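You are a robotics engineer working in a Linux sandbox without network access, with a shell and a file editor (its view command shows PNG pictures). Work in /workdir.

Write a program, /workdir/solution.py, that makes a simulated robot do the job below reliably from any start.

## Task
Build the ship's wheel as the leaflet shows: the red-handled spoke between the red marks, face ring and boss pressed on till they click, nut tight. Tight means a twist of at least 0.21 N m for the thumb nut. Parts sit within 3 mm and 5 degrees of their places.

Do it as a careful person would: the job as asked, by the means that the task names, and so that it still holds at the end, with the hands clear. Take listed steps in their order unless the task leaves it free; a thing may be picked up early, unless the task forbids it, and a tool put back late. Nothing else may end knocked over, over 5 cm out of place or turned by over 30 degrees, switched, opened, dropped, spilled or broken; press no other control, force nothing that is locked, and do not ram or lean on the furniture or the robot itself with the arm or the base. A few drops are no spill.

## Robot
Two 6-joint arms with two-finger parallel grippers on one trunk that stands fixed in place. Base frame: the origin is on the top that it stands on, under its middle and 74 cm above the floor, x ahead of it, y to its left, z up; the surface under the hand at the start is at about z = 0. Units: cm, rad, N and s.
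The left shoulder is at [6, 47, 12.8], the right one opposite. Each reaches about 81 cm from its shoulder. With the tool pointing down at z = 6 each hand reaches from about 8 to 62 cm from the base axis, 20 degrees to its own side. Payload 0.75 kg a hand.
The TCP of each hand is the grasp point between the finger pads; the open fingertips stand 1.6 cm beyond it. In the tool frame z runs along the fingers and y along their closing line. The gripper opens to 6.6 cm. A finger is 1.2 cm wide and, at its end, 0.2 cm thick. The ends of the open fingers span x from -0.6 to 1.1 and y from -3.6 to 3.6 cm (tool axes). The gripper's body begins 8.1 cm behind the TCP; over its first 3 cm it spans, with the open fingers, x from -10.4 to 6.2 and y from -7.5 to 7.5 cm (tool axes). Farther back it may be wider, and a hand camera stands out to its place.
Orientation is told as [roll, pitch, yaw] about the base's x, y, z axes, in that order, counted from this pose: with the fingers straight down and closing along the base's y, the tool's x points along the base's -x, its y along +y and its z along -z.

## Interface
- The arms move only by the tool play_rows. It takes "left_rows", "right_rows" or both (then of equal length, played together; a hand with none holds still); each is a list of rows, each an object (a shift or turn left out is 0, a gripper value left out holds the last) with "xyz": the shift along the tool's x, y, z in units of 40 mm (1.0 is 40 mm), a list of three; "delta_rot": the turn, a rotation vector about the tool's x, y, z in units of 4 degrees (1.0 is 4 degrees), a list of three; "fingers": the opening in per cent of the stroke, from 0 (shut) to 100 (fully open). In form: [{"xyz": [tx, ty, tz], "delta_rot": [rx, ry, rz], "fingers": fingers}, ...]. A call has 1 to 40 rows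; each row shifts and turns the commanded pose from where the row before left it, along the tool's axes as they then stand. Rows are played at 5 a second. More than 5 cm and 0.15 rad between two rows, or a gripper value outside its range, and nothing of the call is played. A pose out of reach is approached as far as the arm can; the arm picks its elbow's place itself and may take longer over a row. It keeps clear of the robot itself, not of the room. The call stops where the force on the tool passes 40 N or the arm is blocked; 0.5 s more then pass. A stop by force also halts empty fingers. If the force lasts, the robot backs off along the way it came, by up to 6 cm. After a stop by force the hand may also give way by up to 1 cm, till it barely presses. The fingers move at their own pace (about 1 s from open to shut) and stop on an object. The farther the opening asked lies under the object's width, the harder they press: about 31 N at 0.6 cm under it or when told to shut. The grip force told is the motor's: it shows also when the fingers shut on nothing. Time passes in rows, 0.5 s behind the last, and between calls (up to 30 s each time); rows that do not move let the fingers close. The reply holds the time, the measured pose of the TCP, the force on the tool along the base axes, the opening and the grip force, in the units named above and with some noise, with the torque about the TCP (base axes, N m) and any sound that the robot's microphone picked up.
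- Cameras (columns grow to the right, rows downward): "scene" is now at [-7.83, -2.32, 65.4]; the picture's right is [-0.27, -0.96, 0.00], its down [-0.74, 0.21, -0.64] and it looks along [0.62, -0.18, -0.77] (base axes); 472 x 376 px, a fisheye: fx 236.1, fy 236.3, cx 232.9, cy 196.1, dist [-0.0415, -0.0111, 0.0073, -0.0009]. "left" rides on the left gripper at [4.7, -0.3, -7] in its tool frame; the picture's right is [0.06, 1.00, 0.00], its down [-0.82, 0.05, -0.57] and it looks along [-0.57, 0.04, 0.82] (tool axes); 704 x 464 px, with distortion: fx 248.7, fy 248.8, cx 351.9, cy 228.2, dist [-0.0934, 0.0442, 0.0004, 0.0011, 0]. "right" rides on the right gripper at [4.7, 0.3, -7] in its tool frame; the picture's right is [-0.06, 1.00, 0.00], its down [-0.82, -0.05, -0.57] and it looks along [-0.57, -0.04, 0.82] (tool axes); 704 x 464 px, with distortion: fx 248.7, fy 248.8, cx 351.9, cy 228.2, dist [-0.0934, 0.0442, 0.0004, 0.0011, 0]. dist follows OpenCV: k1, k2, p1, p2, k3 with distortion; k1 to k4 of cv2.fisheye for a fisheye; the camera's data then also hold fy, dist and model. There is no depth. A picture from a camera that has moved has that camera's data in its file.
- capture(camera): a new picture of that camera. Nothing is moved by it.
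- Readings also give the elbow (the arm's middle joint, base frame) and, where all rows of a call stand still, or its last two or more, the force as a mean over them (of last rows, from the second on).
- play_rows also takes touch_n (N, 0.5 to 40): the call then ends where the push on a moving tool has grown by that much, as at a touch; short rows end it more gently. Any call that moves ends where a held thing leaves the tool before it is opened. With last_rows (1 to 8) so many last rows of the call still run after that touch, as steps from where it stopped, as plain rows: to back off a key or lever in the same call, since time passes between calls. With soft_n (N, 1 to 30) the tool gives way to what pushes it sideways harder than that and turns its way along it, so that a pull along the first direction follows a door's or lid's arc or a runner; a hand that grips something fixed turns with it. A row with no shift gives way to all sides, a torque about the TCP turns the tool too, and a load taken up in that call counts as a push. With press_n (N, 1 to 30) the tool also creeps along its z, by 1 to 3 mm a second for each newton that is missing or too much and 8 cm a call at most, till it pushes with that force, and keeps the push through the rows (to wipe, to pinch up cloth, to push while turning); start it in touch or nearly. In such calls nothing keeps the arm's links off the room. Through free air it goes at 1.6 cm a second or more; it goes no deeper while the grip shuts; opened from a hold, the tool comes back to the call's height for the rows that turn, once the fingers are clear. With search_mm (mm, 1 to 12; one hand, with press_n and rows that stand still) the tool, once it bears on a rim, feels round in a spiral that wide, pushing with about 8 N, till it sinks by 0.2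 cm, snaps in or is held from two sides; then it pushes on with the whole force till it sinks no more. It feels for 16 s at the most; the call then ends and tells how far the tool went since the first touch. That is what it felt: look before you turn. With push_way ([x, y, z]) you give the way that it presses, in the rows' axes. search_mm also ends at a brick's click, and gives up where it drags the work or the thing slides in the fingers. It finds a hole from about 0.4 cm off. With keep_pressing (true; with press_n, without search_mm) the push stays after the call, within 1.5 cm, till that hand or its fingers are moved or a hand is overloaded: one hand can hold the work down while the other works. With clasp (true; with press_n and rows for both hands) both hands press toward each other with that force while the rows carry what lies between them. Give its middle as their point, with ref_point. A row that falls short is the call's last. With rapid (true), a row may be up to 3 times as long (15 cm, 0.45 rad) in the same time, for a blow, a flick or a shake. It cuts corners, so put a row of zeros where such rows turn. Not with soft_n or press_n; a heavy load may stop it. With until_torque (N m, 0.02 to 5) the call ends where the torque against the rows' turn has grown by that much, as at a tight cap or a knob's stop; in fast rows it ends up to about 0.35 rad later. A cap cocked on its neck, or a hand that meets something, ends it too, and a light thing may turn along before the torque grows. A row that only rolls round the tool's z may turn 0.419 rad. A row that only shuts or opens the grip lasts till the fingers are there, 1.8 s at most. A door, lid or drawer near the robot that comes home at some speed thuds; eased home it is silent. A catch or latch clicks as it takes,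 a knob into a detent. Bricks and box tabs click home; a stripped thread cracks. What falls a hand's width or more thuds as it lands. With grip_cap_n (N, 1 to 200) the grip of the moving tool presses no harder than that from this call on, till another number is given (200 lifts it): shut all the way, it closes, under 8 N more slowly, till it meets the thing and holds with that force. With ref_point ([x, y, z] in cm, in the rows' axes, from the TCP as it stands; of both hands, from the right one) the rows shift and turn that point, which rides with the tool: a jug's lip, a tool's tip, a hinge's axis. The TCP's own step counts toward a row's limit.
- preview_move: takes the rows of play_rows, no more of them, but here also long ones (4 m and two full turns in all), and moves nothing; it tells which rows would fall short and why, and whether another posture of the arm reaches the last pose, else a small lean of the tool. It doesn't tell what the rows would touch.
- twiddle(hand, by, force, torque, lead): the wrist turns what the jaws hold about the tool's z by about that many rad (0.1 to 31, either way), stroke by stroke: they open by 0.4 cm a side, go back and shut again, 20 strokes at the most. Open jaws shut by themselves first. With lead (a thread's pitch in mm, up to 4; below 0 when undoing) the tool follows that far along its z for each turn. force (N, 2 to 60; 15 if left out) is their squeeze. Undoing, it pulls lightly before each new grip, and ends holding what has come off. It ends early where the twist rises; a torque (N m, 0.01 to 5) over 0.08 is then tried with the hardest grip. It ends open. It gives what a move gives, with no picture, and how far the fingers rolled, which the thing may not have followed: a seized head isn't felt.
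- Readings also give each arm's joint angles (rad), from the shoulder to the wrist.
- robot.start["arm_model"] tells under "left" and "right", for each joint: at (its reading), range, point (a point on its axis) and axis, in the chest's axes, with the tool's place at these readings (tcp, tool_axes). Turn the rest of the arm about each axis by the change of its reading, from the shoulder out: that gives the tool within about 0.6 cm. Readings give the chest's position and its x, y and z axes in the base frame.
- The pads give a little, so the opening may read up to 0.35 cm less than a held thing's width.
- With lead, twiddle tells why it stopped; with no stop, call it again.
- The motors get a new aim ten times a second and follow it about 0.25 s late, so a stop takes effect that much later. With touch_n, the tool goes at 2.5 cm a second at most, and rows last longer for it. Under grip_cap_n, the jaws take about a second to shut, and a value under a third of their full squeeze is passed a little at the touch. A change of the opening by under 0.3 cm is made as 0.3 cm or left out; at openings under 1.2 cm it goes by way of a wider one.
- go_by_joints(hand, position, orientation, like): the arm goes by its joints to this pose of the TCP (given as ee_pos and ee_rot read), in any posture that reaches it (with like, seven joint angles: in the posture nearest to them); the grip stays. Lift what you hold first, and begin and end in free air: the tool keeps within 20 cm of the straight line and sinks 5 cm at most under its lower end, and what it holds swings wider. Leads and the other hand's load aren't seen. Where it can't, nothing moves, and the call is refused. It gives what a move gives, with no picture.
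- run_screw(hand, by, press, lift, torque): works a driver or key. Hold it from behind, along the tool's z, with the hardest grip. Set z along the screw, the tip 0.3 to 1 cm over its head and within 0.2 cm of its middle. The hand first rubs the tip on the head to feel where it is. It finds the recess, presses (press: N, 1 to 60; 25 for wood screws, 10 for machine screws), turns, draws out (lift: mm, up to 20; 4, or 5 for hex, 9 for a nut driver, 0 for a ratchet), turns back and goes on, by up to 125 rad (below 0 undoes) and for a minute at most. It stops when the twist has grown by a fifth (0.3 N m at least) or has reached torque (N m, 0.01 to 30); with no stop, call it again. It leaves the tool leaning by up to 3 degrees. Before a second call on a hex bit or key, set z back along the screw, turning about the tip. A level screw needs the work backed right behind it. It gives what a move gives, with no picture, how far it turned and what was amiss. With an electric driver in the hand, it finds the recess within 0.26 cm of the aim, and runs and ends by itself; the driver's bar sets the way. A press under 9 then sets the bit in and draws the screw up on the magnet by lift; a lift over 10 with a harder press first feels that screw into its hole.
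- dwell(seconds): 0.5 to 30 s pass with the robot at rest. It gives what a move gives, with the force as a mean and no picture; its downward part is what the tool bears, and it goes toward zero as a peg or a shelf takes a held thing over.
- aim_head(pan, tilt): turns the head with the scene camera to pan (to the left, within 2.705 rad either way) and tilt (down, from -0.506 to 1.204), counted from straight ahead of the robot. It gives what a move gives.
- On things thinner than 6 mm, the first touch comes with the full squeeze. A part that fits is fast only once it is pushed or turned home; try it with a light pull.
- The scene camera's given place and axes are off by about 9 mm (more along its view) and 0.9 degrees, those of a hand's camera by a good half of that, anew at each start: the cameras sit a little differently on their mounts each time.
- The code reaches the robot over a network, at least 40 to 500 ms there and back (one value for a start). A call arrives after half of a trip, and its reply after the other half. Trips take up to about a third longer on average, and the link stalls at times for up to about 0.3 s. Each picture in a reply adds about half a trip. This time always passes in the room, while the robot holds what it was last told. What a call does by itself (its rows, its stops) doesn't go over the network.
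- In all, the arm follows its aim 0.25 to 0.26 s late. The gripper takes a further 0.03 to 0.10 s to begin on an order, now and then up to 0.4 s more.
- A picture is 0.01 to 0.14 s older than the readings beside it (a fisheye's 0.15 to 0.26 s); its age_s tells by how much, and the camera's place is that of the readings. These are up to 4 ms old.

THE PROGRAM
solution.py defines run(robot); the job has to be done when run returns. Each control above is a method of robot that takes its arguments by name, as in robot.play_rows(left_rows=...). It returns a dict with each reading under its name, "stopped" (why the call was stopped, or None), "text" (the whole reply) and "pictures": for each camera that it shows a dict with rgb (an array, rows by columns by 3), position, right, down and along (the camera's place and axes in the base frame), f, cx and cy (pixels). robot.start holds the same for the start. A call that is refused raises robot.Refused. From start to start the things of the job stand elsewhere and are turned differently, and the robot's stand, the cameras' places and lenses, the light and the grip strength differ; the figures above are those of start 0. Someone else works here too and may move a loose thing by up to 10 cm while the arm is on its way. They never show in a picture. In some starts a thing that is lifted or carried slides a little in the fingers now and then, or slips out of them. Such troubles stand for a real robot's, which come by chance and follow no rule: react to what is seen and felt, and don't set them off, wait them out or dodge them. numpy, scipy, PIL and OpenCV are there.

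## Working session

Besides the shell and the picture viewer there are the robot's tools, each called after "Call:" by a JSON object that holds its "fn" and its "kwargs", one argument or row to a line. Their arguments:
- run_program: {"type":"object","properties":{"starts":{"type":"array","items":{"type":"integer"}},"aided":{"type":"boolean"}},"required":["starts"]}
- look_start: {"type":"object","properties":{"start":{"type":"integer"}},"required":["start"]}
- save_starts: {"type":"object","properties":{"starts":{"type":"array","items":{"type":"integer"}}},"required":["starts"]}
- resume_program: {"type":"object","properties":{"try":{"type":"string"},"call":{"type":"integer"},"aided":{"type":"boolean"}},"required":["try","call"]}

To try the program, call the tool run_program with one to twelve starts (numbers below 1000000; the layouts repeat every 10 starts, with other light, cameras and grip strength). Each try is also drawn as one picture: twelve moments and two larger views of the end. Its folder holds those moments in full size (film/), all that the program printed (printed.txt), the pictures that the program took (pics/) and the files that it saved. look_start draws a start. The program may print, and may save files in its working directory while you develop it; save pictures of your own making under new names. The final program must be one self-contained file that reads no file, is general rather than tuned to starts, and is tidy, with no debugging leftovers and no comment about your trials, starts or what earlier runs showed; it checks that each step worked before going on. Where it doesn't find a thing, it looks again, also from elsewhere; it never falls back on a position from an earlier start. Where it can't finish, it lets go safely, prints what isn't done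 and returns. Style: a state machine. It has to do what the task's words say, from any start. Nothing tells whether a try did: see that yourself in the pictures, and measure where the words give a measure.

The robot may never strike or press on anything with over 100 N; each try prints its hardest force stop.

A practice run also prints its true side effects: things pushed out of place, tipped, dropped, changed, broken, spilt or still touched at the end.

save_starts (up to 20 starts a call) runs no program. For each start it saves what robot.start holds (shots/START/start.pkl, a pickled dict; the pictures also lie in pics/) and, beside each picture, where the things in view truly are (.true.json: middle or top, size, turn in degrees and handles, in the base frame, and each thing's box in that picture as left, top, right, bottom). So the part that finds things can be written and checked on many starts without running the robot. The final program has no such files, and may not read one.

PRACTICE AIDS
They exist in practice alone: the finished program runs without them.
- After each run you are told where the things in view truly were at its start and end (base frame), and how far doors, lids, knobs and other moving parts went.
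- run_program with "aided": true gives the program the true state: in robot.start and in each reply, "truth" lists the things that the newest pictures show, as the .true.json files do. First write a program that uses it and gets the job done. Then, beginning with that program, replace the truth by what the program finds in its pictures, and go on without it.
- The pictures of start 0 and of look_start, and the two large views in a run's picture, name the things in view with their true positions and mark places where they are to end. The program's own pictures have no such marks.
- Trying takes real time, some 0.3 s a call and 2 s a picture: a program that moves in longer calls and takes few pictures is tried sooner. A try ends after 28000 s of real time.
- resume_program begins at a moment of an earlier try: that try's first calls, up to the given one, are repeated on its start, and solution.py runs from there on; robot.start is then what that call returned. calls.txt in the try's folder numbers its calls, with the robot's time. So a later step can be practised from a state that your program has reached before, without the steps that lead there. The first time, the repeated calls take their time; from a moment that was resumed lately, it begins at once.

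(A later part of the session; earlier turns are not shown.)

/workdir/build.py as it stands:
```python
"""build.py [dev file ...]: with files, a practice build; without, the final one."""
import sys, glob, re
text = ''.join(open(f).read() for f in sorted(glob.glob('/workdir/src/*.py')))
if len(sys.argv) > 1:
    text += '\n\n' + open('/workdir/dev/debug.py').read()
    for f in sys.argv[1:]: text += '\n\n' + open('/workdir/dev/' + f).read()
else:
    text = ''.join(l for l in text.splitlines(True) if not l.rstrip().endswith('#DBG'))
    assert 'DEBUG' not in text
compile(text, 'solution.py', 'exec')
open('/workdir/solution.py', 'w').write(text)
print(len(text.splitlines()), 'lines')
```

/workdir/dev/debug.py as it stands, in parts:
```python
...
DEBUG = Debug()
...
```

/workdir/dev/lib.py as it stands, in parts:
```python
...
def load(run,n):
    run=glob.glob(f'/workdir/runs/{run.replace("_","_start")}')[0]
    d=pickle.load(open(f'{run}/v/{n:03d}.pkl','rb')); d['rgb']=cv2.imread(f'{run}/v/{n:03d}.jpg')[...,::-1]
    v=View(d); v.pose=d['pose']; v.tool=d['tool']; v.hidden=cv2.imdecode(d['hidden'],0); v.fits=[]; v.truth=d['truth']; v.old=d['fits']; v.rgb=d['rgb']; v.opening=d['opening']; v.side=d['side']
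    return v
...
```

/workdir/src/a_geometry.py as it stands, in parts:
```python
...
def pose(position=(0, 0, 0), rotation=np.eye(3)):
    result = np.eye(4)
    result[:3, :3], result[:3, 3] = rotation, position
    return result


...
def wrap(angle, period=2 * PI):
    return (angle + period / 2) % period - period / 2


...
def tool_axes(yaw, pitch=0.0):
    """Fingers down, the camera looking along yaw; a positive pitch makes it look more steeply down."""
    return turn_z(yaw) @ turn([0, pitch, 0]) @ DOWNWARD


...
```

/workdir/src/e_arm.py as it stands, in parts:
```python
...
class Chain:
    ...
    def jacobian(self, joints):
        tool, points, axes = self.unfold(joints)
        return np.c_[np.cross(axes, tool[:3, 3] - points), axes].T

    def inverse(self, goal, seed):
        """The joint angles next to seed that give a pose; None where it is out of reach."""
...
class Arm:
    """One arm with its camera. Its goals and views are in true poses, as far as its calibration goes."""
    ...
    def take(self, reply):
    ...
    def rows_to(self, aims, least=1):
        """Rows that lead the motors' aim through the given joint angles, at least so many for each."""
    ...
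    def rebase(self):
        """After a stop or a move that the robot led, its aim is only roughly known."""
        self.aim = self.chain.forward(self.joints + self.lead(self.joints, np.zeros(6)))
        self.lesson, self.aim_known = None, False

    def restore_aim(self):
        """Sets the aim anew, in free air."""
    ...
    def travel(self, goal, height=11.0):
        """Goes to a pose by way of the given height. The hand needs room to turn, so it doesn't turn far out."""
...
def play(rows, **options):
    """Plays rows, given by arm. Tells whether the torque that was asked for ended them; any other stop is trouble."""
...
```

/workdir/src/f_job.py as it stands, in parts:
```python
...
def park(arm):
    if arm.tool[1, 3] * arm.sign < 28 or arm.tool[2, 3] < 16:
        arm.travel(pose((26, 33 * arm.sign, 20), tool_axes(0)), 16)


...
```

```bash
cd /workdir; diff tmp/src_v2/f_job.py src/f_job.py | grep -A30 -E "def (grip|line_up|lower)" | head -120; sed -n '/def grip/,/def feel_held/p;/def line_up/,/def release/p' tmp/src_v2/f_job.py; head -70 runs/015_start20/lessons.txt
```

```text
    def grip(self):
        arm, goal = self.arm, self.lying @ self.grasp
        arm.move(shifted(goal, 1.5 * UP), step=1)
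        arm.settle(shifted(goal, 1.5 * UP), 0.15)
        arm.move(goal, step=0.5)
        arm.settle(goal)
        if difference(arm.tool, goal)[2] > 0.35:
            raise Trouble("something is in the way of the fingers")
        arm.set_opening(0)
        self.picked_at, self.held, self.fumbled = arm.tool, inv(arm.tool) @ self.lying, False
        self.held[1, 3] = inv(self.grasp)[1, 3]
        if DEBUG: DEBUG.log("gripped", arm.opening, DEBUG.mm(offset(inv(self.grasp), self.held)))  #DBG
        self.feel_held()
        arm.move(shifted(arm.tool, 3 * UP), step=1)
        self.feel_held()
        return self.carry

    def feel_held(self):
    def line_up(self):
        arm, hover = self.arm, self.step.hover
        miss = self.measure()
        if norm(miss[:2]) > 1:
            arm.move(self.goal(miss[2]))
        for round_ in range(10):
            arm.move(self.goal(hover), step=1)
            miss, slack = self.measure(), 1 + 0.15 * round_
            if (norm(miss[:2]) < 0.07 * slack and abs(miss[2] - hover) < 0.25 * slack
                    and norm([*miss[3:5], 2 * miss[5]]) < 0.02 * slack):
                return self.lower
        raise Trouble("it can't be lined up")

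    def lower(self):
        arm, rest = self.arm, self.step.rest
        for height in (self.step.hover - 1.2, rest)[self.part is not PLATE:]:
            arm.move(self.goal(height - 0.2), step=0.35, free=False)
            miss = self.measure()
            if miss[2] > height + 0.2:
                arm.push(4)
                miss = self.measure()
            if miss[2] > height + 0.3 or norm(miss[:2]) > 0.3:
                raise Trouble("it has caught on something")
        return self.press_boss if self.part is BOSS else self.release

    def release(self):
8 r [-1 -1  1  1 -1 -1] [ 2.1  6.7 -5.4  3.1 -1.1  3.5] [ 0.9  2.1 -0. ] [ 2.  5.  0.  0. -1.  3.  0.  0. -4.  3.  0.  0.]
10 r [ 1  1 -1  1  1  1] [-0.7  2.6  0.6 -1.1  0.7 -0.7] [ 0.5 -0.2 -1.5] [ 2.  5.  0.  0. -1.  3. -1.  2. -4.  2.  1. -1.]
12 r [ 1  1 -1 -1  1 -1] [-1.9 -4.7  2.7  0.1 -3.6 -4.4] [ 0.9 -0.1  1.5] [ 2.  5.  3.  0. -1. -1. -2. -2. -4.  2. -2. -1.]
14 r [ 1  1  1  1 -1  1] [ 0.7 -2.9  2.7 -3.4  2.   2.4] [ 0.1 -1.   1. ] [ 2.  5.  3.  0.  1. -1. -2. -4. -2. -1. -2.  1.]
15 r [ 0 -1 -1 -1  1 -1] [  1.2 -11.   -1.5  -0.6   4.9   1.5] [-0.7 -0.6  6. ] [ 2. -3.  1. -0.  1.  0. -2. -4. -2. -1.  2.  1.]
17 r [-1  1  1  1 -1 -1] [-2.5  9.2 -7.2  2.2  3.  -1.3] [ 1.1  0.6 -2.3] [-0. -3.  1. -0.  3. -1. -2.  3. -8.  1.  2.  1.]
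18 r [ 0 -1 -1 -1  1  1] [ 1.  -1.1  5.5  1.3 -6.8  1.3] [-0.6  0.4 -1.1] [-0. -3.  6.  1.  3. -1. -2.  3. -8.  1. -4.  2.]
20 r [ 1  1  1  1 -1 -1] [ 0.2 -6.7  9.2 -2.6 -5.9  3.8] [-0.1 -1.4  0.3] [-0. -3.  6.  1. -2.  3. -1. -2. -1. -1. -4.  2.]
21 r [ 0 -1 -1 -1  1  1] [ 0.7  0.7  4.1  0.2 -0.5  0.4] [-0.7 -0.7 -1.6] [-0. -3.  9.  1. -2.  3. -1. -2. -1. -1. -4.  3.]
26 l [-1 -1  1  0  1 -1] [ -3.5   2.9 -10.2   0.6  13.4  -7.3] [0.3 0.7 2.3] [-3.  2.  0.  0.  0. -6.  0.  0. -8.  0.  8.  0.]
28 l [ 1  1 -1  1  1  1] [-1.5 -1.   5.   3.7 -3.8  4.2] [ 0.  -0.1 -0.8] [-3.  2.  4.  0.  0. -6. -1. -1. -8.  3.  5.  3.]
30 l [ 1 -1  1 -1 -1 -1] [  0.6 -19.2  23.2  -0.4  -7.    3. ] [-1.1  3.2  3.1] [-3. -6.  4. -0. -6. -3. -1. -1.  0.  3.  5.  3.]
32 l [ 1  1  1  1 -1  1] [ -1.2 -12.3   9.7  -3.9  -0.5  -0.1] [1.1 1.9 3.8] [-3. -6.  4. -0. -6. -3. -2. -9.  8. -0.  5.  3.]
33 l [ 0  1 -1 -1  1 -1] [ 2.6  4.  -5.2  2.3 -2.8 -1.9] [-1.5 -2.  -0.8] [-3. -6. -0.  2. -6. -5. -2. -6.  8. -0.  3.  3.]
35 l [-1  1  1  1 -1 -1] [ 5.7 -2.2 -1.1  3.1  1.7  7.6] [-3.3 -1.3  1.6] [ 2. -6. -0.  2. -5.  1. -2. -7.  7.  2.  3.  3.]
36 l [ 0 -1 -1 -1  1  1] [ 1.1  5.4 -4.3  0.7  1.9  1.3] [-0.4 -0.7 -1.5] [ 2. -1. -4.  2. -5.  1. -2. -7.  7.  2.  4.  4.]
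39 l [ 1  1  1  1 -1 -1] [ 1.4  0.4  9.3  2.7 -7.1  0.5] [-1.4  0.6 -2.9] [  2.  -1.  -4.   2. -10.   1.  -1.  -7.  14.   4.   4.   4.]
41 l [-1  1 -1 -1  1 -1] [ 0.2 -0.4 -0.7  0.2  8.9 -1.6] [-1.6  0.5  0.5] [  2.  -1.  -4.   2. -10.   0.  -1.  -7.  14.   4.  11.   4.]
44 l [ 1  1  1 -1 -1  1] [ 1.4  3.  -7.6  0.5  8.7  0.1] [ 0.4 -0.9  1.1] [ 2. -1. -4.  3. -3.  0.  0. -5.  8.  4. 11.  4.]
46 l [-1  1 -1  1  1 -1] [ 5.5 -2.3  8.5 -5.9 -4.8 12.1] [-1.9  0.8 -1.5] [ 6. -1.  3.  3. -3.  8.  0. -7.  8. -0.  8.  4.]
47 l [ 1  1  1 -1 -1  1] [ 5.7  5.6 -2.8 -1.8 -4.8  8.6] [ 0.5 -2.  -0.8] [ 6. -1.  3.  1. -7.  8.  5. -2.  6. -0.  8. 11.]
48 l [ 1  1  1 -1 -1  1] [ 1.4  0.4 -2.4 -1.2  3.6 -0.1] [ 0.  -0.3  0.5] [ 6. -1.  3.  0. -4.  8.  6. -2.  4. -0.  8. 11.]
52 l [ 0 -1 -1  0  1  0] [-1.5 -4.4 -3.3  0.  -7.2 -3.6] [ 2.6 -1.5  2. ] [ 6. -5.  0.  0. -4.  8.  6. -2.  4. -0.  2. 11.]
53 l [ 0 -1 -1  0  1  0] [-1.   2.6  0.6 -0.  -0.4 -0.2] [ 0.   0.3 -0.9] [ 6. -3.  0.  0. -4.  8.  6. -2.  4. -0.  1. 11.]
55 l [ 1  1  1 -1 -1 -1] [ -7.2 -14.4  16.7   2.6  -5.6  -9.3] [2.8 2.8 2.9] [  6.  -3.   0.   2.  -9.   1.   0. -10.  12.  -0.   1.  11.]
57 l [-1  1  1 -1 -1 -1] [-4.3 -7.6  9.6 -1.2 -2.4 -3.9] [2.2 1.9 1.3] [  3.  -3.   0.   1. -11.  -2.   0. -16.  20.  -0.   1.  11.]
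59 l [-1  1  1  1 -1 -1] [-2.  -4.4  7.6 -0.7 -5.6 -1.3] [1.1 0.8 0.2] [  1.  -3.   0.   1. -15.  -4.   0. -19.  26.  -1.   1.  11.]
61 l [-1  1  1  1 -1 -1] [  0.1 -10.8   2.    0.6   2.7   1.6] [-0.2  0.1  5.3] [  1.  -3.   0.   1. -13.  -2.   0. -27.  27.  -0.   1.  11.]
63 l [ 1  1  1 -1 -1  1] [-1.5 -5.5 -9.2  0.2  5.8 -6.8] [ 1.1 -1.5  5.7] [  1.  -3.   0.   2.  -8.  -2.  -1. -32.  20.  -0.   1.   6.]
65 l [-1  1  1  1 -1 -1] [ -1.9 -10.    0.7   2.8  -0.6  -2.9] [ 0.7 -0.6  5.3] [ -0.  -3.   0.   2.  -9.  -5.  -1. -40.  21.   2.   1.   6.]
67 l [-1  1  1  1 -1 -1] [-0.6 -9.3 -1.4 -1.6  1.   2.2] [ 0.9 -0.8  5.4] [ -1.  -3.   0.   2.  -8.  -3.  -1. -47.  20.   1.   1.   6.]
69 l [-1  1  1  1 -1 -1] [ 0.7 -1.2  0.2 -1.3  1.5  2.9] [-0.2  0.2  0.5] [ -0.  -3.   0.   2.  -7.  -0.  -1. -48.  20.  -0.   1.   6.]
76 l [ 0 -1 -1 -1  1  1] [  1.8   3.8 -12.5   1.    6.7  -3. ] [-0.8 -1.7  1.8] [ -0.   0.  -8.   2.  -7.  -0.  -1. -48.  20.  -0.   7.   3.]
78 l [ 1  1  1  1 -1 -1] [ 0.1 26.1  4.7  0.5  1.8  2.7] [ -0.9   2.7 -15.8] [ -0.   0.  -8.   2.  -5.   2.  -1. -40.  23.   0.   7.   3.]
80 l [-1  1  1  1 -1 -1] [-0.3 23.   0.8  1.2 -2.9 -4.1] [ -0.4   1.3 -12.7] [ -0.   0.  -8.   2.  -8.  -2.  -1. -32.  24.   1.   7.   3.]
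82 l [-1  1  1  1 -1 -1] [ 1.8 14.9  5.3 -2.4 -5.3  2.5] [-0.9  1.4 -9.7] [  1.   0.  -8.   2. -12.   0.  -1. -24.  28.  -1.   7.   3.]
84 l [ 1  1  1  1 -1 -1] [-1.4 12.7 -6.2  2.1  3.8 -1.6] [ 0.4  0.1 -5. ] [  1.   0.  -8.   2.  -9.  -1.  -2. -16.  23.   1.   7.   3.]
86 l [-1  1  1  1 -1 -1] [ 0.8  1.5 10.6 -1.8 -7.3  2.9] [-0.5  1.5 -4. ] [  2.   0.  -8.   2. -15.   1.  -2. -15.  31.  -1.   7.   3.]
88 l [ 0  1  1 -1 -1 -1] [ 0.1 -2.7  5.1  1.3 -0.1 -3.7] [-0.6  1.  -0.1] [  2.   0.  -8.   3. -15.  -2.  -2. -17.  35.  -1.   7.   3.]
95 l [ 0 -1 -1 -1  1  1] [  2.5  -2.1 -23.   -3.7  12.6   7.9] [ 0.3 -3.7  8. ] [  2.  -1. -16.   0. -15.  -2.  -2. -17.  35.  -1.  15.  10.]
96 l [ 0 -1 -1 -1  1  1] [ 2.1  0.1 -2.7 -3.1 -0.3 -4. ] [-0.3 -0.8  0.7] [  2.  -1. -18.  -2. -15.  -2.  -2. -17.  35.  -1.  15.   7.]
98 l [-1  1 -1 -1  1  1] [-0.2 -5.3 -2.2  5.2  6.2 -5.5] [-1.6 -0.5  2.4] [  2.  -1. -19.   2. -15.  -2.  -2. -21.  35.  -1.  20.   2.]
101 l [-1  1  1 -1 -1 -1] [-0.8 -1.  -6.2  0.4 12.4 -2.3] [-0.2  0.1  1.8] [  1.  -1. -19.   2.  -7.  -3.  -2. -22.  30.  -1.  20.   2.]
102 l [ 1  1  1  0 -1  1] [ 3.8  9.6 -4.7 -1.7  3.4  3.1] [ 0.2 -0.6 -1. ] [  1.  -1. -19.   2.  -4.  -3.   1. -14.  27.  -1.  20.   5.]
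106 l [ 0 -1 -1  0  1  0] [ -2.4 -13.8  13.5  -0.1 -12.4  -2.4] [-1.4  0.9 -0.4] [  1.  -9. -11.   2.  -4.  -3.   1. -14.  27.  -1.  12.   5.]
107 l [ 0 -1 -1  0  1  0] [ 1.8 -1.5  9.5 -1.6 -9.6  3.3] [-1.1  0.2 -2.3] [  1. -10.  -4.   2.  -4.  -3.   1. -14.  27.  -1.   4.   5.]
109 l [ 1  1  1 -1 -1  1] [ -1.4 -12.5  16.7   0.6  -8.7  -1.8] [0.2 1.5 1.9] [  1. -10.  -4.   3. -11.  -3.   0. -22.  35.  -1.   4.   3.]
111 l [-1  1  1  1 -1 -1] [  0.5  -2.1  20.1  -1.2 -13.6   3.8] [-0.7  1.9 -4.8] [  1. -10.  -4.   3. -19.  -0.   0. -24.  43.  -2.   4.   3.]
113 l [ 0  1  1 -1 -1  1] [ 0.2 -4.4 -7.6 -1.6  5.3 -0.4] [ 0.5 -1.1  4.7] [  1. -10.  -4.   2. -15.  -0.   0. -28.  37.  -2.   4.   3.]
115 l [ 0  1  1  0 -1  1] [-0.  -5.8 -2.5 -0.5  0.4  1.1] [ 0.4 -1.   4. ] [  1. -10.  -4.   2. -15.  -0.   0. -32.  35.  -2.   4.   4.]
117 l [-1  1  1  1 -1 -1] [ 0.8 -4.6  0.2 -0.6 -2.1  4.9] [-0.1 -0.8  2.6] [  2. -10.  -4.   2. -16.   4.   0. -36.  35.  -2.   4.   4.]
119 l [ 1  1  1 -1 -1  1] [ 0.6 -3.9  0.8  0.2 -2.3 -5.8] [-0.2 -0.6  2. ] [  2. -10.  -4.   2. -18.   4.   1. -39.  35.  -2.   4.  -1.]
121 l [ 0  1  1  1 -1 -1] [ 1.   0.2  1.5 -3.7 -0.3  5.3] [-0.2  0.4 -0.6] [  2. -10.  -4.   2. -18.   8.   1. -39.  37.  -5.   4.  -1.]
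128 l [ 0 -1 -1 -1  1  1] [ 0.4  5.3  7.6 -4.  -3.9  5.6] [-0.   1.5 -5.4] [  2.  -6.   2.  -1. -18.   8.   1. -39.  37.  -5.   1.   4.]
130 l [ 1  1  1 -1 -1  1] [ 0.5 17.9  0.1  7.4 -0.7 -7.6] [-1.5  0.4 -9.9] [  2.  -6.   2.   4. -19.   8.   1. -31.  37.  -5.   1.  -3.]
132 l [ 1  1  1  1 -1 -1] [ 2.  13.3 -8.1  3.   4.1 -2.7] [-1.2 -1.1 -4.8] [  2.  -6.   2.   4. -16.   6.   3. -23.  30.  -3.   1.  -3.]
134 l [ 1  1  1 -1 -1  1] [ 0.1  5.  -5.8 -6.5  3.1  5.4] [ 1.  -0.6 -0.9] [  2.  -6.   2.  -1. -13.   6.   3. -19.  26.  -3.   1.   2.]
136 l [ 1  1  1 -1 -1  1] [-2.4  2.6 -5.9 -0.4  3.7  1.2] [ 1.6 -0.5  0.4] [  2.  -6.   2.  -1. -10.   6.   1. -17.  21.  -3.   1.   3.]
138 l [-1  1  1 -1 -1  1] [ 3.6  1.3  5.2 -1.4 -0.7  4.1] [-2.2  1.  -2.5] [  5.  -6.   2.  -2. -11.   6.   1. -16.  25.  -3.   1.   6.]
140 l [ 1  1  1  1 -1  1] [-1.1 -7.5  3.9  1.7 -2.4 -3.5] [0.3 0.3 3. ] [  5.  -6.   2.  -2. -13.   6.  -0. -22.  28.  -1.   1.   3.]
147 l [ 0 -1 -1 -1  1  1] [ 0.6  1.3 -3.7 -1.4  4.5  1.3] [-0.1 -0.2  0.3] [  5.  -5.  -1.  -3. -13.   6.  -0. -22.  28.  -1.   4.   4.]
149 l [ 1  1  1 -1 -1  1] [ 1.2  7.3 -1.9  0.1  1.3  1.4] [-0.7 -0.1 -3.4] [  5.  -5.  -1.  -3. -11.   6.   1. -16.  27.  -1.   4.   5.]
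151 l [ 1  1  1  1 -1 -1] [-0.1 -4.1  5.9 -1.7 -5.2 -1.8] [0.1 0.6 0.6] [  5.  -5.  -1.  -3. -16.   4.   1. -19.  31.  -3.   4.   5.]
153 l [ 1  1  1 -1 -1  0] [ 0.6  1.8  2.9  1.2 -1.  -0.9] [-0.8  0.6 -1.9] [  5.  -5.  -1.  -2. -16.   4.   1. -18.  34.  -3.   4.   5.]
155 l [ 1  1  1  1 -1 -1] [ 0.9 -2.5  2.   2.4  1.2 -1.5] [-1.   0.3  0.7] [  5.  -5.  -1.  -2. -16.   3.   2. -20.  35.  -1.   4.   5.]
157 l [ 1  1  1  1 -1 -1] [-1.3 -5.4  4.4 -1.8 -6.   1.8] [1.1 0.  1.8] [  5.  -5.  -1.  -2. -20.   5.   1. -24.  39.  -2.   4.   5.]
159 l [-1  1  1 -1 -1  1] [ -0.   -0.2 -13.    3.5   8.8  -0.6] [ 0.1 -2.3  4. ] [  5.  -5.  -1.   1. -13.   5.   1. -24.  31.  -2.   4.   5.]
161 l [ 1  1  1  1 -1  1] [-0.8 -0.4 -1.3  0.9  1.8 -5. ] [0.3 0.  0.6] [  5.  -5.  -1.   1. -12.   5.   0. -25.  30.  -2.   4.   1.]
166 l [ 0 -1 -1  0  1  0] [  0.9  -0.  -11.1  -1.4   9.2   1.4] [ 0.1 -1.1  3.4] [  5.  -5.  -9.   1. -12.   5.   0. -25.  30.  -2.  12.   1.]
167 l [-1  1  1 -1 -1  1] [ -1.6   4.4 -10.7   3.   18.9  -3.1] [0.1 0.4 1.2] [  4.  -5.  -9.   3.  -4.   5.   0. -21.  22.  -2.  12.  -1.]
```

```bash
cd /workdir; cat dev/sag.py; ls runs | tr '\n' ' '; sed -n 1,12p runs/015_start20/mycalls.txt | cut -c1-220; python3 - <<'E'
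import pickle
s=pickle.load(open('/workdir/shots/0/start.pkl','rb'))
print(s['arm_model']['left'])
E
```

```text
from models import *
exec(open('kin.py').read().split('def mk')[0])
for run in ('005_start10','005_start8'):
  st,log=pickle.load(open(f'/workdir/runs/{run}/log.pkl','rb'))
  for h in ('left','right'):
    C=Chain(st['arm_model'][h],np.array(st['chest position'])); prev=C.at; rows=[]
    for n,k,r,cmd,last in log:
        if n=='go_by_joints' and k['hand']==h:
            qr=np.array(last[h+'_joint angles'])[C.LIVE]
            q=C.inverse(mk(last[h+'_ee_pos'],rot_of(last[h+'_ee_rot'])),qr); qc=C.inverse(mk(k['position'],rot_of(k['orientation'])),qr)
            T,J=C.forward(q,True); rows.append(np.r_[(qc-q)*1000,q-prev,J[2],q]); prev=q
    A=np.array(rows)
    if run.endswith('8') and h=='left': print(np.c_[A[:,:6].round(1),A[:,6:12].round(2),A[:,13:15].round(0)])
    for j in range(6):
        up=A[:,6+j]>0.02; dn=A[:,6+j]<-0.02
        print(run[-2:],h,j,'up %.1f±%.1f  down %.1f±%.1f'%(np.median(A[up,j]),A[up,j].std(),np.median(A[dn,j]),A[dn,j].std()),end=' | ' if j%3<2 else '\n')
002_start1 003_start0 004_start0 005_start10 005_start8 006_start10 007_start10 008_start10 009_start10 010_start10 011_start1 011_start13 012_start1 012_start13 013_start1 013_start19 014_start22 014_start23 014_start24 014_start25 014_start26 014_start27 015_start20 015_start21 015_start28 015_start29 015_start33 015_start34 1 1.0 go_by_joints {'hand': 'left'} [34.18, 9.4, 22.05] F [-4.5, 5.8, -5.2] M [-0.2, -0.1, -0.01] 6.59 0.1 
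2 5.0 play_rows {'left_rows': 16} [25.73, 32.98, 19.81] F [0.2, -1.6, -0.4] M [0.12, 0.23, 0.04] 6.59 0.1 
3 5.9 go_by_joints {'hand': 'right'} [31.83, -15.63, 24.17] F [0.3, -0.9, -1.5] M [0.11, -0.05, -0.02] 6.59 0.1 
4 9.4 play_rows {'right_rows': 13} [25.92, -33.18, 19.96] F [0.0, -0.4, -0.7] M [-0.02, 0.02, 0.01] 6.59 0.1 
5 10.9 play_rows {'right_rows': 2} [25.94, -33.19, 19.98] F [0.3, -0.9, -1.5] M [0.01, 0.02, 0.02] 2.55 0.0 
6 10.9 capture {'camera': 'right'} 
7 13.0 play_rows {'right_rows': 2} [25.96, -33.19, 20.0] F [0.1, -0.2, -1.9] M [0.02, 0.06, 0.06] 6.55 0.1 
8 13.0 capture {'camera': 'right'} 
9 21.5 play_rows {'right_rows': 18} [22.09, -1.37, 20.55] F [-0.8, -0.7, -0.5] M [-0.1, 0.04, 0.01] 6.55 0.0 
10 21.5 capture {'camera': 'right'} 
11 27.8 play_rows {'right_rows': 17} [22.46, -0.48, 14.0] F [-2.6, -6.8, -3.2] M [0.16, -0.1, 0.05] 6.55 0.1 
12 27.8 capture {'camera': 'right'} 
{'at': [0.94824, 0.52936, 0.0, 0.83147, 0.00017, 1.79472, 0.94667], 'range': [[-3.05433, 3.05433], [-1.81514, 1.22173], [0.0, 0.0], [0.03491, 3.10669], [-3.05433, 3.05433], [-1.8326, 2.19911], [-3.05433, 3.05433]], 'point': [[6.0, 47.0, -4.8], [6.0, 47.0, 0.0], [6.0, 47.0, 0.0], [17.83, 30.52, 22.89], [29.24, 14.62, 27.06], [34.94, 6.68, 29.14], [34.85, 6.8, 18.67]], 'axis': [[0.0, 0.0, -1.0], [0.8124, 0.5831, 0.0], [0.0, 0.0, 0.0], [0.8124, 0.5831, 0.0], [-0.5703, 0.7946, -0.2084], [0.8124, 0.5831, -0.0001], [0.0083, -0.0113, 0.9999]], 'slides': [False, False, False, False, False, False, False], 'tcp': [34.78, 6.91, 9.17], 'tool_axes': [[-1.0, 0.0009, 0.0075], [0.001, 0.9999, 0.0113], [-0.0075, 0.0113, -0.9999]]}
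```

```bash
cd /workdir; cat > dev/y1.py <<'E'
def run(robot):
    robot = DEBUG.wrap(robot)
    arms = Arm(robot, "right"), Arm(robot, "left")
    for a in arms: park(a)
    rec = []
    rng = np.random.default_rng(1)
    for arm, spot in ((arms[1], (21, 0, 15)), (arms[1], (32, 35, 13)), (arms[0], (33, 2, 15))):
        arm.travel(pose(spot, tool_axes(0.5)), 16)
        arm.rebase(); arm.restore_aim()
        base = arm.chain.inverse(arm.aim, arm.joints)
        def note(tag, aim):
            r = arm.reply
            rec.append((arm.side, spot, tag, r['time'], aim.copy(), arm.joints.copy(), np.array(r[arm.side + '_joint angles']), np.r_[r[arm.side + '_ft_force'], r[arm.side + '_moment']], arm.chain.jacobian(arm.joints)))
        def go(tag, aim, least=1):
            play({arm: arm.rows_to([aim], least)}); note(tag, aim)
        def wait(tag, aim, s):
            arm.take(robot.dwell(seconds=s)); note(tag, aim)
        S = np.array([.4, 1, -1, .5, .5, .5])
        for x in np.r_[np.arange(0, 45, 5), np.arange(45, -45, -5), np.arange(-45, 46, 5)]:
            go('tri', base + S * x / 1000)
        for s in (.5, 1, 2, 4, 8): wait('creep', base + S * .045, s)
        go('big', base - S * .045)
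        for s in (.5, 1, 2, 4, 8): wait('creep', base - S * .045, s)
        aim = base.copy()
        for k in range(30):
            aim = base + np.clip(aim - base + rng.normal(size=6) * rng.choice([.005, .015, .05]) * np.abs(S), -.055, .055)
            go('rand', aim, int(rng.choice([1, 4])))
            wait('after', aim, 1)
        park(arm)
    pickle.dump(rec, open('rec.pkl', 'wb'))
E
python3 build.py y1.py
```

```text
1785 lines
```

Call:
{"fn": "run_program", "kwargs": {
  "starts": [20,28]
}}

```text
start 20: the program crashed; ended at 375 s after 245 calls; force stops 0; side effects: none; picture: runs/016_start20/film.png
truly, at the start (base frame, cm): wheel back middle [21.1, -0.9, 3.1], turned 152.0 degrees; red handled spoke middle [30.1, 30.9, 2.3], turned -87.0 degrees; spoke middle [30.3, 27.1, 2.3], turned -87.0 degrees; spoke middle [30.5, 23.3, 2.3], turned -87.0 degrees; spoke middle [29.2, 49.8, 2.3], turned -87.0 degrees; spoke middle [29.4, 46.0, 2.3], turned -87.0 degrees; spoke middle [29.5, 42.3, 2.3], turned -87.0 degrees; spoke middle [29.7, 38.5, 2.3], turned -87.0 degrees; spoke middle [29.9, 34.7, 2.3], turned -87.0 degrees; hub plate middle [28.6, -31.7, 1.4], turned -88.0 degrees; face ring middle [27.1, -30.9, 2.2], turned 16.0 degrees; thumb nut middle [33.8, -47.0, 1.4], turned -88.0 degrees; red boss middle [24.9, -49.0, 1.8], turned 179.0 degrees; leaflet middle [55.0, -2.3, 13.3], turned -91.0 degrees; wheel parts board middle [28.8, -35.7, 0.8], turned -88.0 degrees; wheel parts board middle [29.3, 36.6, 1.3], turned -87.0 degrees
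truly, at the end (base frame, cm): wheel back middle [21.1, -0.9, 3.1], turned 152.0 degrees; red handled spoke middle [30.1, 30.9, 2.3], turned -87.0 degrees; spoke middle [30.3, 27.1, 2.3], turned -87.0 degrees; spoke middle [30.5, 23.3, 2.3], turned -87.0 degrees; spoke middle [29.2, 49.8, 2.3], turned -87.0 degrees; spoke middle [29.4, 46.0, 2.3], turned -87.0 degrees; spoke middle [29.5, 42.3, 2.3], turned -87.0 degrees; spoke middle [29.7, 38.5, 2.3], turned -87.0 degrees; spoke middle [29.9, 34.7, 2.3], turned -87.0 degrees; hub plate middle [28.6, -31.7, 1.4], turned -88.0 degrees; face ring middle [27.1, -30.9, 2.2], turned 16.0 degrees; thumb nut middle [33.8, -47.0, 1.4], turned -88.0 degrees; red boss middle [24.9, -49.0, 1.8], turned 179.0 degrees; wheel parts board middle [29.3, 36.6, 1.3], turned -87.0 degrees; wheel parts board middle [28.8, -35.7, 0.8], turned -88.0 degrees; leaflet middle [55.0, -2.3, 13.3], turned -91.0 degrees
Traceback (most recent call last):
  File "solution.py", line 1763, in run
    arm.travel(pose(spot, tool_axes(0.5)), 16)
    ~~~~~~~~~~^^^^^^^^^^^^^^^^^^^^^^^^^^^^^^^^
  File "solution.py", line 1010, in travel
    self.move(*[frame for frame in way if self.solve(frame) is not None], goal)
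    ~~~~~~~~~^^^^^^^^^^^^^^^^^^^^^^^^^^^^^^^^^^^^^^^^^^^^^^^^^^^^^^^^^^^^^^^^^^
  File "solution.py", line 970, in move
    path = self.path_to(goals, step)
  File "solution.py", line 957, in path_to
    raise Trouble(f"the {self.side} hand can't reach {goal[:3, 3].round()}")
<run_path>.Trouble: the right hand can't reach [33.  2. 15.]

start 28: the program crashed; ended at 374 s after 245 calls; force stops 0; side effects: none; picture: runs/016_start28/film.png
truly, at the start (base frame, cm): wheel back middle [32.4, 2.8, 3.1], turned -35.0 degrees; red handled spoke middle [30.0, 30.1, 2.3], turned -100.0 degrees; spoke middle [29.4, 26.3, 2.3], turned -100.0 degrees; spoke middle [28.7, 22.6, 2.3], turned -100.0 degrees; spoke middle [33.3, 48.8, 2.3], turned -100.0 degrees; spoke middle [32.7, 45.0, 2.3], turned -100.0 degrees; spoke middle [32.0, 41.3, 2.3], turned -100.0 degrees; spoke middle [31.3, 37.5, 2.3], turned -100.0 degrees; spoke middle [30.7, 33.8, 2.3], turned -100.0 degrees; hub plate middle [30.9, -33.2, 1.4], turned -88.0 degrees; face ring middle [30.1, -28.7, 2.2], turned 74.0 degrees; thumb nut middle [35.9, -48.6, 1.4], turned -88.0 degrees; red boss middle [26.3, -47.2, 1.8], turned -174.0 degrees; leaflet middle [59.4, 2.6, 13.3], turned -94.0 degrees; wheel parts board middle [30.5, 35.9, 1.3], turned -100.0 degrees; wheel parts board middle [31.0, -37.2, 0.8], turned -88.0 degrees
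truly, at the end (base frame, cm): wheel back middle [32.4, 2.8, 3.1], turned -35.0 degrees; red handled spoke middle [30.0, 30.1, 2.3], turned -100.0 degrees; spoke middle [29.4, 26.3, 2.3], turned -100.0 degrees; spoke middle [28.7, 22.6, 2.3], turned -100.0 degrees; spoke middle [33.3, 48.8, 2.3], turned -100.0 degrees; spoke middle [32.7, 45.0, 2.3], turned -100.0 degrees; spoke middle [32.0, 41.3, 2.3], turned -100.0 degrees; spoke middle [31.3, 37.5, 2.3], turned -100.0 degrees; spoke middle [30.7, 33.8, 2.3], turned -100.0 degrees; hub plate middle [30.9, -33.2, 1.4], turned -88.0 degrees; face ring middle [30.1, -28.7, 2.2], turned 74.0 degrees; thumb nut middle [35.9, -48.6, 1.4], turned -88.0 degrees; red boss middle [26.3, -47.2, 1.8], turned -174.0 degrees; wheel parts board middle [30.5, 35.9, 1.3], turned -100.0 degrees; wheel parts board middle [31.0, -37.2, 0.8], turned -88.0 degrees
Traceback (most recent call last):
  File "solution.py", line 1763, in run
    arm.travel(pose(spot, tool_axes(0.5)), 16)
    ~~~~~~~~~~^^^^^^^^^^^^^^^^^^^^^^^^^^^^^^^^
  File "solution.py", line 1010, in travel
    self.move(*[frame for frame in way if self.solve(frame) is not None], goal)
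    ~~~~~~~~~^^^^^^^^^^^^^^^^^^^^^^^^^^^^^^^^^^^^^^^^^^^^^^^^^^^^^^^^^^^^^^^^^^
  File "solution.py", line 970, in move
    path = self.path_to(goals, step)
  File "solution.py", line 957, in path_to
    raise Trouble(f"the {self.side} hand can't reach {goal[:3, 3].round()}")
<run_path>.Trouble: the right hand can't reach [33.  2. 15.]
```

```bash
cd /workdir; sed -i 's/(arms\[0\], (33, 2, 15))/(arms[0], (30, -3, 13))/; s/^        park(arm)$/        pickle.dump(rec, open("rec.pkl", "wb")); park(arm)/' dev/y1.py; python3 build.py y1.py
```

```text
1785 lines
```

Call:
{"fn": "run_program", "kwargs": {
  "starts": [20,28],
  "aided": true
}}

```text
start 20: the program ran to its end; ended at 563 s after 366 calls; force stops 0; side effects: none; picture: runs/017_start20/film.png
truly, at the start (base frame, cm): wheel back middle [21.1, -0.9, 3.1], turned 152.0 degrees; red handled spoke middle [30.1, 30.9, 2.3], turned -87.0 degrees; spoke middle [30.3, 27.1, 2.3], turned -87.0 degrees; spoke middle [30.5, 23.3, 2.3], turned -87.0 degrees; spoke middle [29.2, 49.8, 2.3], turned -87.0 degrees; spoke middle [29.4, 46.0, 2.3], turned -87.0 degrees; spoke middle [29.5, 42.3, 2.3], turned -87.0 degrees; spoke middle [29.7, 38.5, 2.3], turned -87.0 degrees; spoke middle [29.9, 34.7, 2.3], turned -87.0 degrees; hub plate middle [28.6, -31.7, 1.4], turned -88.0 degrees; face ring middle [27.1, -30.9, 2.2], turned 16.0 degrees; thumb nut middle [33.8, -47.0, 1.4], turned -88.0 degrees; red boss middle [24.9, -49.0, 1.8], turned 179.0 degrees; leaflet middle [55.0, -2.3, 13.3], turned -91.0 degrees; wheel parts board middle [28.8, -35.7, 0.8], turned -88.0 degrees; wheel parts board middle [29.3, 36.6, 1.3], turned -87.0 degrees
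truly, at the end (base frame, cm): wheel back middle [21.1, -0.9, 3.1], turned 152.0 degrees; red handled spoke middle [30.1, 30.9, 2.3], turned -87.0 degrees; spoke middle [30.3, 27.1, 2.3], turned -87.0 degrees; spoke middle [30.5, 23.3, 2.3], turned -87.0 degrees; spoke middle [29.2, 49.8, 2.3], turned -87.0 degrees; spoke middle [29.4, 46.0, 2.3], turned -87.0 degrees; spoke middle [29.5, 42.3, 2.3], turned -87.0 degrees; spoke middle [29.7, 38.5, 2.3], turned -87.0 degrees; spoke middle [29.9, 34.7, 2.3], turned -87.0 degrees; hub plate middle [28.6, -31.7, 1.4], turned -88.0 degrees; face ring middle [27.1, -30.9, 2.2], turned 16.0 degrees; thumb nut middle [33.8, -47.0, 1.4], turned -88.0 degrees; red boss middle [24.9, -49.0, 1.8], turned 179.0 degrees; wheel parts board middle [29.3, 36.6, 1.3], turned -87.0 degrees; wheel parts board middle [28.8, -35.7, 0.8], turned -88.0 degrees; leaflet middle [55.0, -2.3, 13.3], turned -91.0 degrees

start 28: the program ran to its end; ended at 560 s after 366 calls; force stops 0; side effects: none; picture: runs/017_start28/film.png
truly, at the start (base frame, cm): wheel back middle [32.4, 2.8, 3.1], turned -35.0 degrees; red handled spoke middle [30.0, 30.1, 2.3], turned -100.0 degrees; spoke middle [29.4, 26.3, 2.3], turned -100.0 degrees; spoke middle [28.7, 22.6, 2.3], turned -100.0 degrees; spoke middle [33.3, 48.8, 2.3], turned -100.0 degrees; spoke middle [32.7, 45.0, 2.3], turned -100.0 degrees; spoke middle [32.0, 41.3, 2.3], turned -100.0 degrees; spoke middle [31.3, 37.5, 2.3], turned -100.0 degrees; spoke middle [30.7, 33.8, 2.3], turned -100.0 degrees; hub plate middle [30.9, -33.2, 1.4], turned -88.0 degrees; face ring middle [30.1, -28.7, 2.2], turned 74.0 degrees; thumb nut middle [35.9, -48.6, 1.4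], turned -88.0 degrees; red boss middle [26.3, -47.2, 1.8], turned -174.0 degrees; leaflet middle [59.4, 2.6, 13.3], turned -94.0 degrees; wheel parts board middle [30.5, 35.9, 1.3], turned -100.0 degrees; wheel parts board middle [31.0, -37.2, 0.8], turned -88.0 degrees
truly, at the end (base frame, cm): wheel back middle [32.4, 2.8, 3.1], turned -35.0 degrees; red handled spoke middle [30.0, 30.1, 2.3], turned -100.0 degrees; spoke middle [29.4, 26.3, 2.3], turned -100.0 degrees; spoke middle [28.7, 22.6, 2.3], turned -100.0 degrees; spoke middle [33.3, 48.8, 2.3], turned -100.0 degrees; spoke middle [32.7, 45.0, 2.3], turned -100.0 degrees; spoke middle [32.0, 41.3, 2.3], turned -100.0 degrees; spoke middle [31.3, 37.5, 2.3], turned -100.0 degrees; spoke middle [30.7, 33.8, 2.3], turned -100.0 degrees; hub plate middle [30.9, -33.2, 1.4], turned -88.0 degrees; face ring middle [30.1, -28.7, 2.2], turned 74.0 degrees; thumb nut middle [35.9, -48.6, 1.4], turned -88.0 degrees; red boss middle [26.3, -47.2, 1.8], turned -174.0 degrees; wheel parts board middle [30.5, 35.9, 1.3], turned -100.0 degrees; wheel parts board middle [31.0, -37.2, 0.8], turned -88.0 degrees
```

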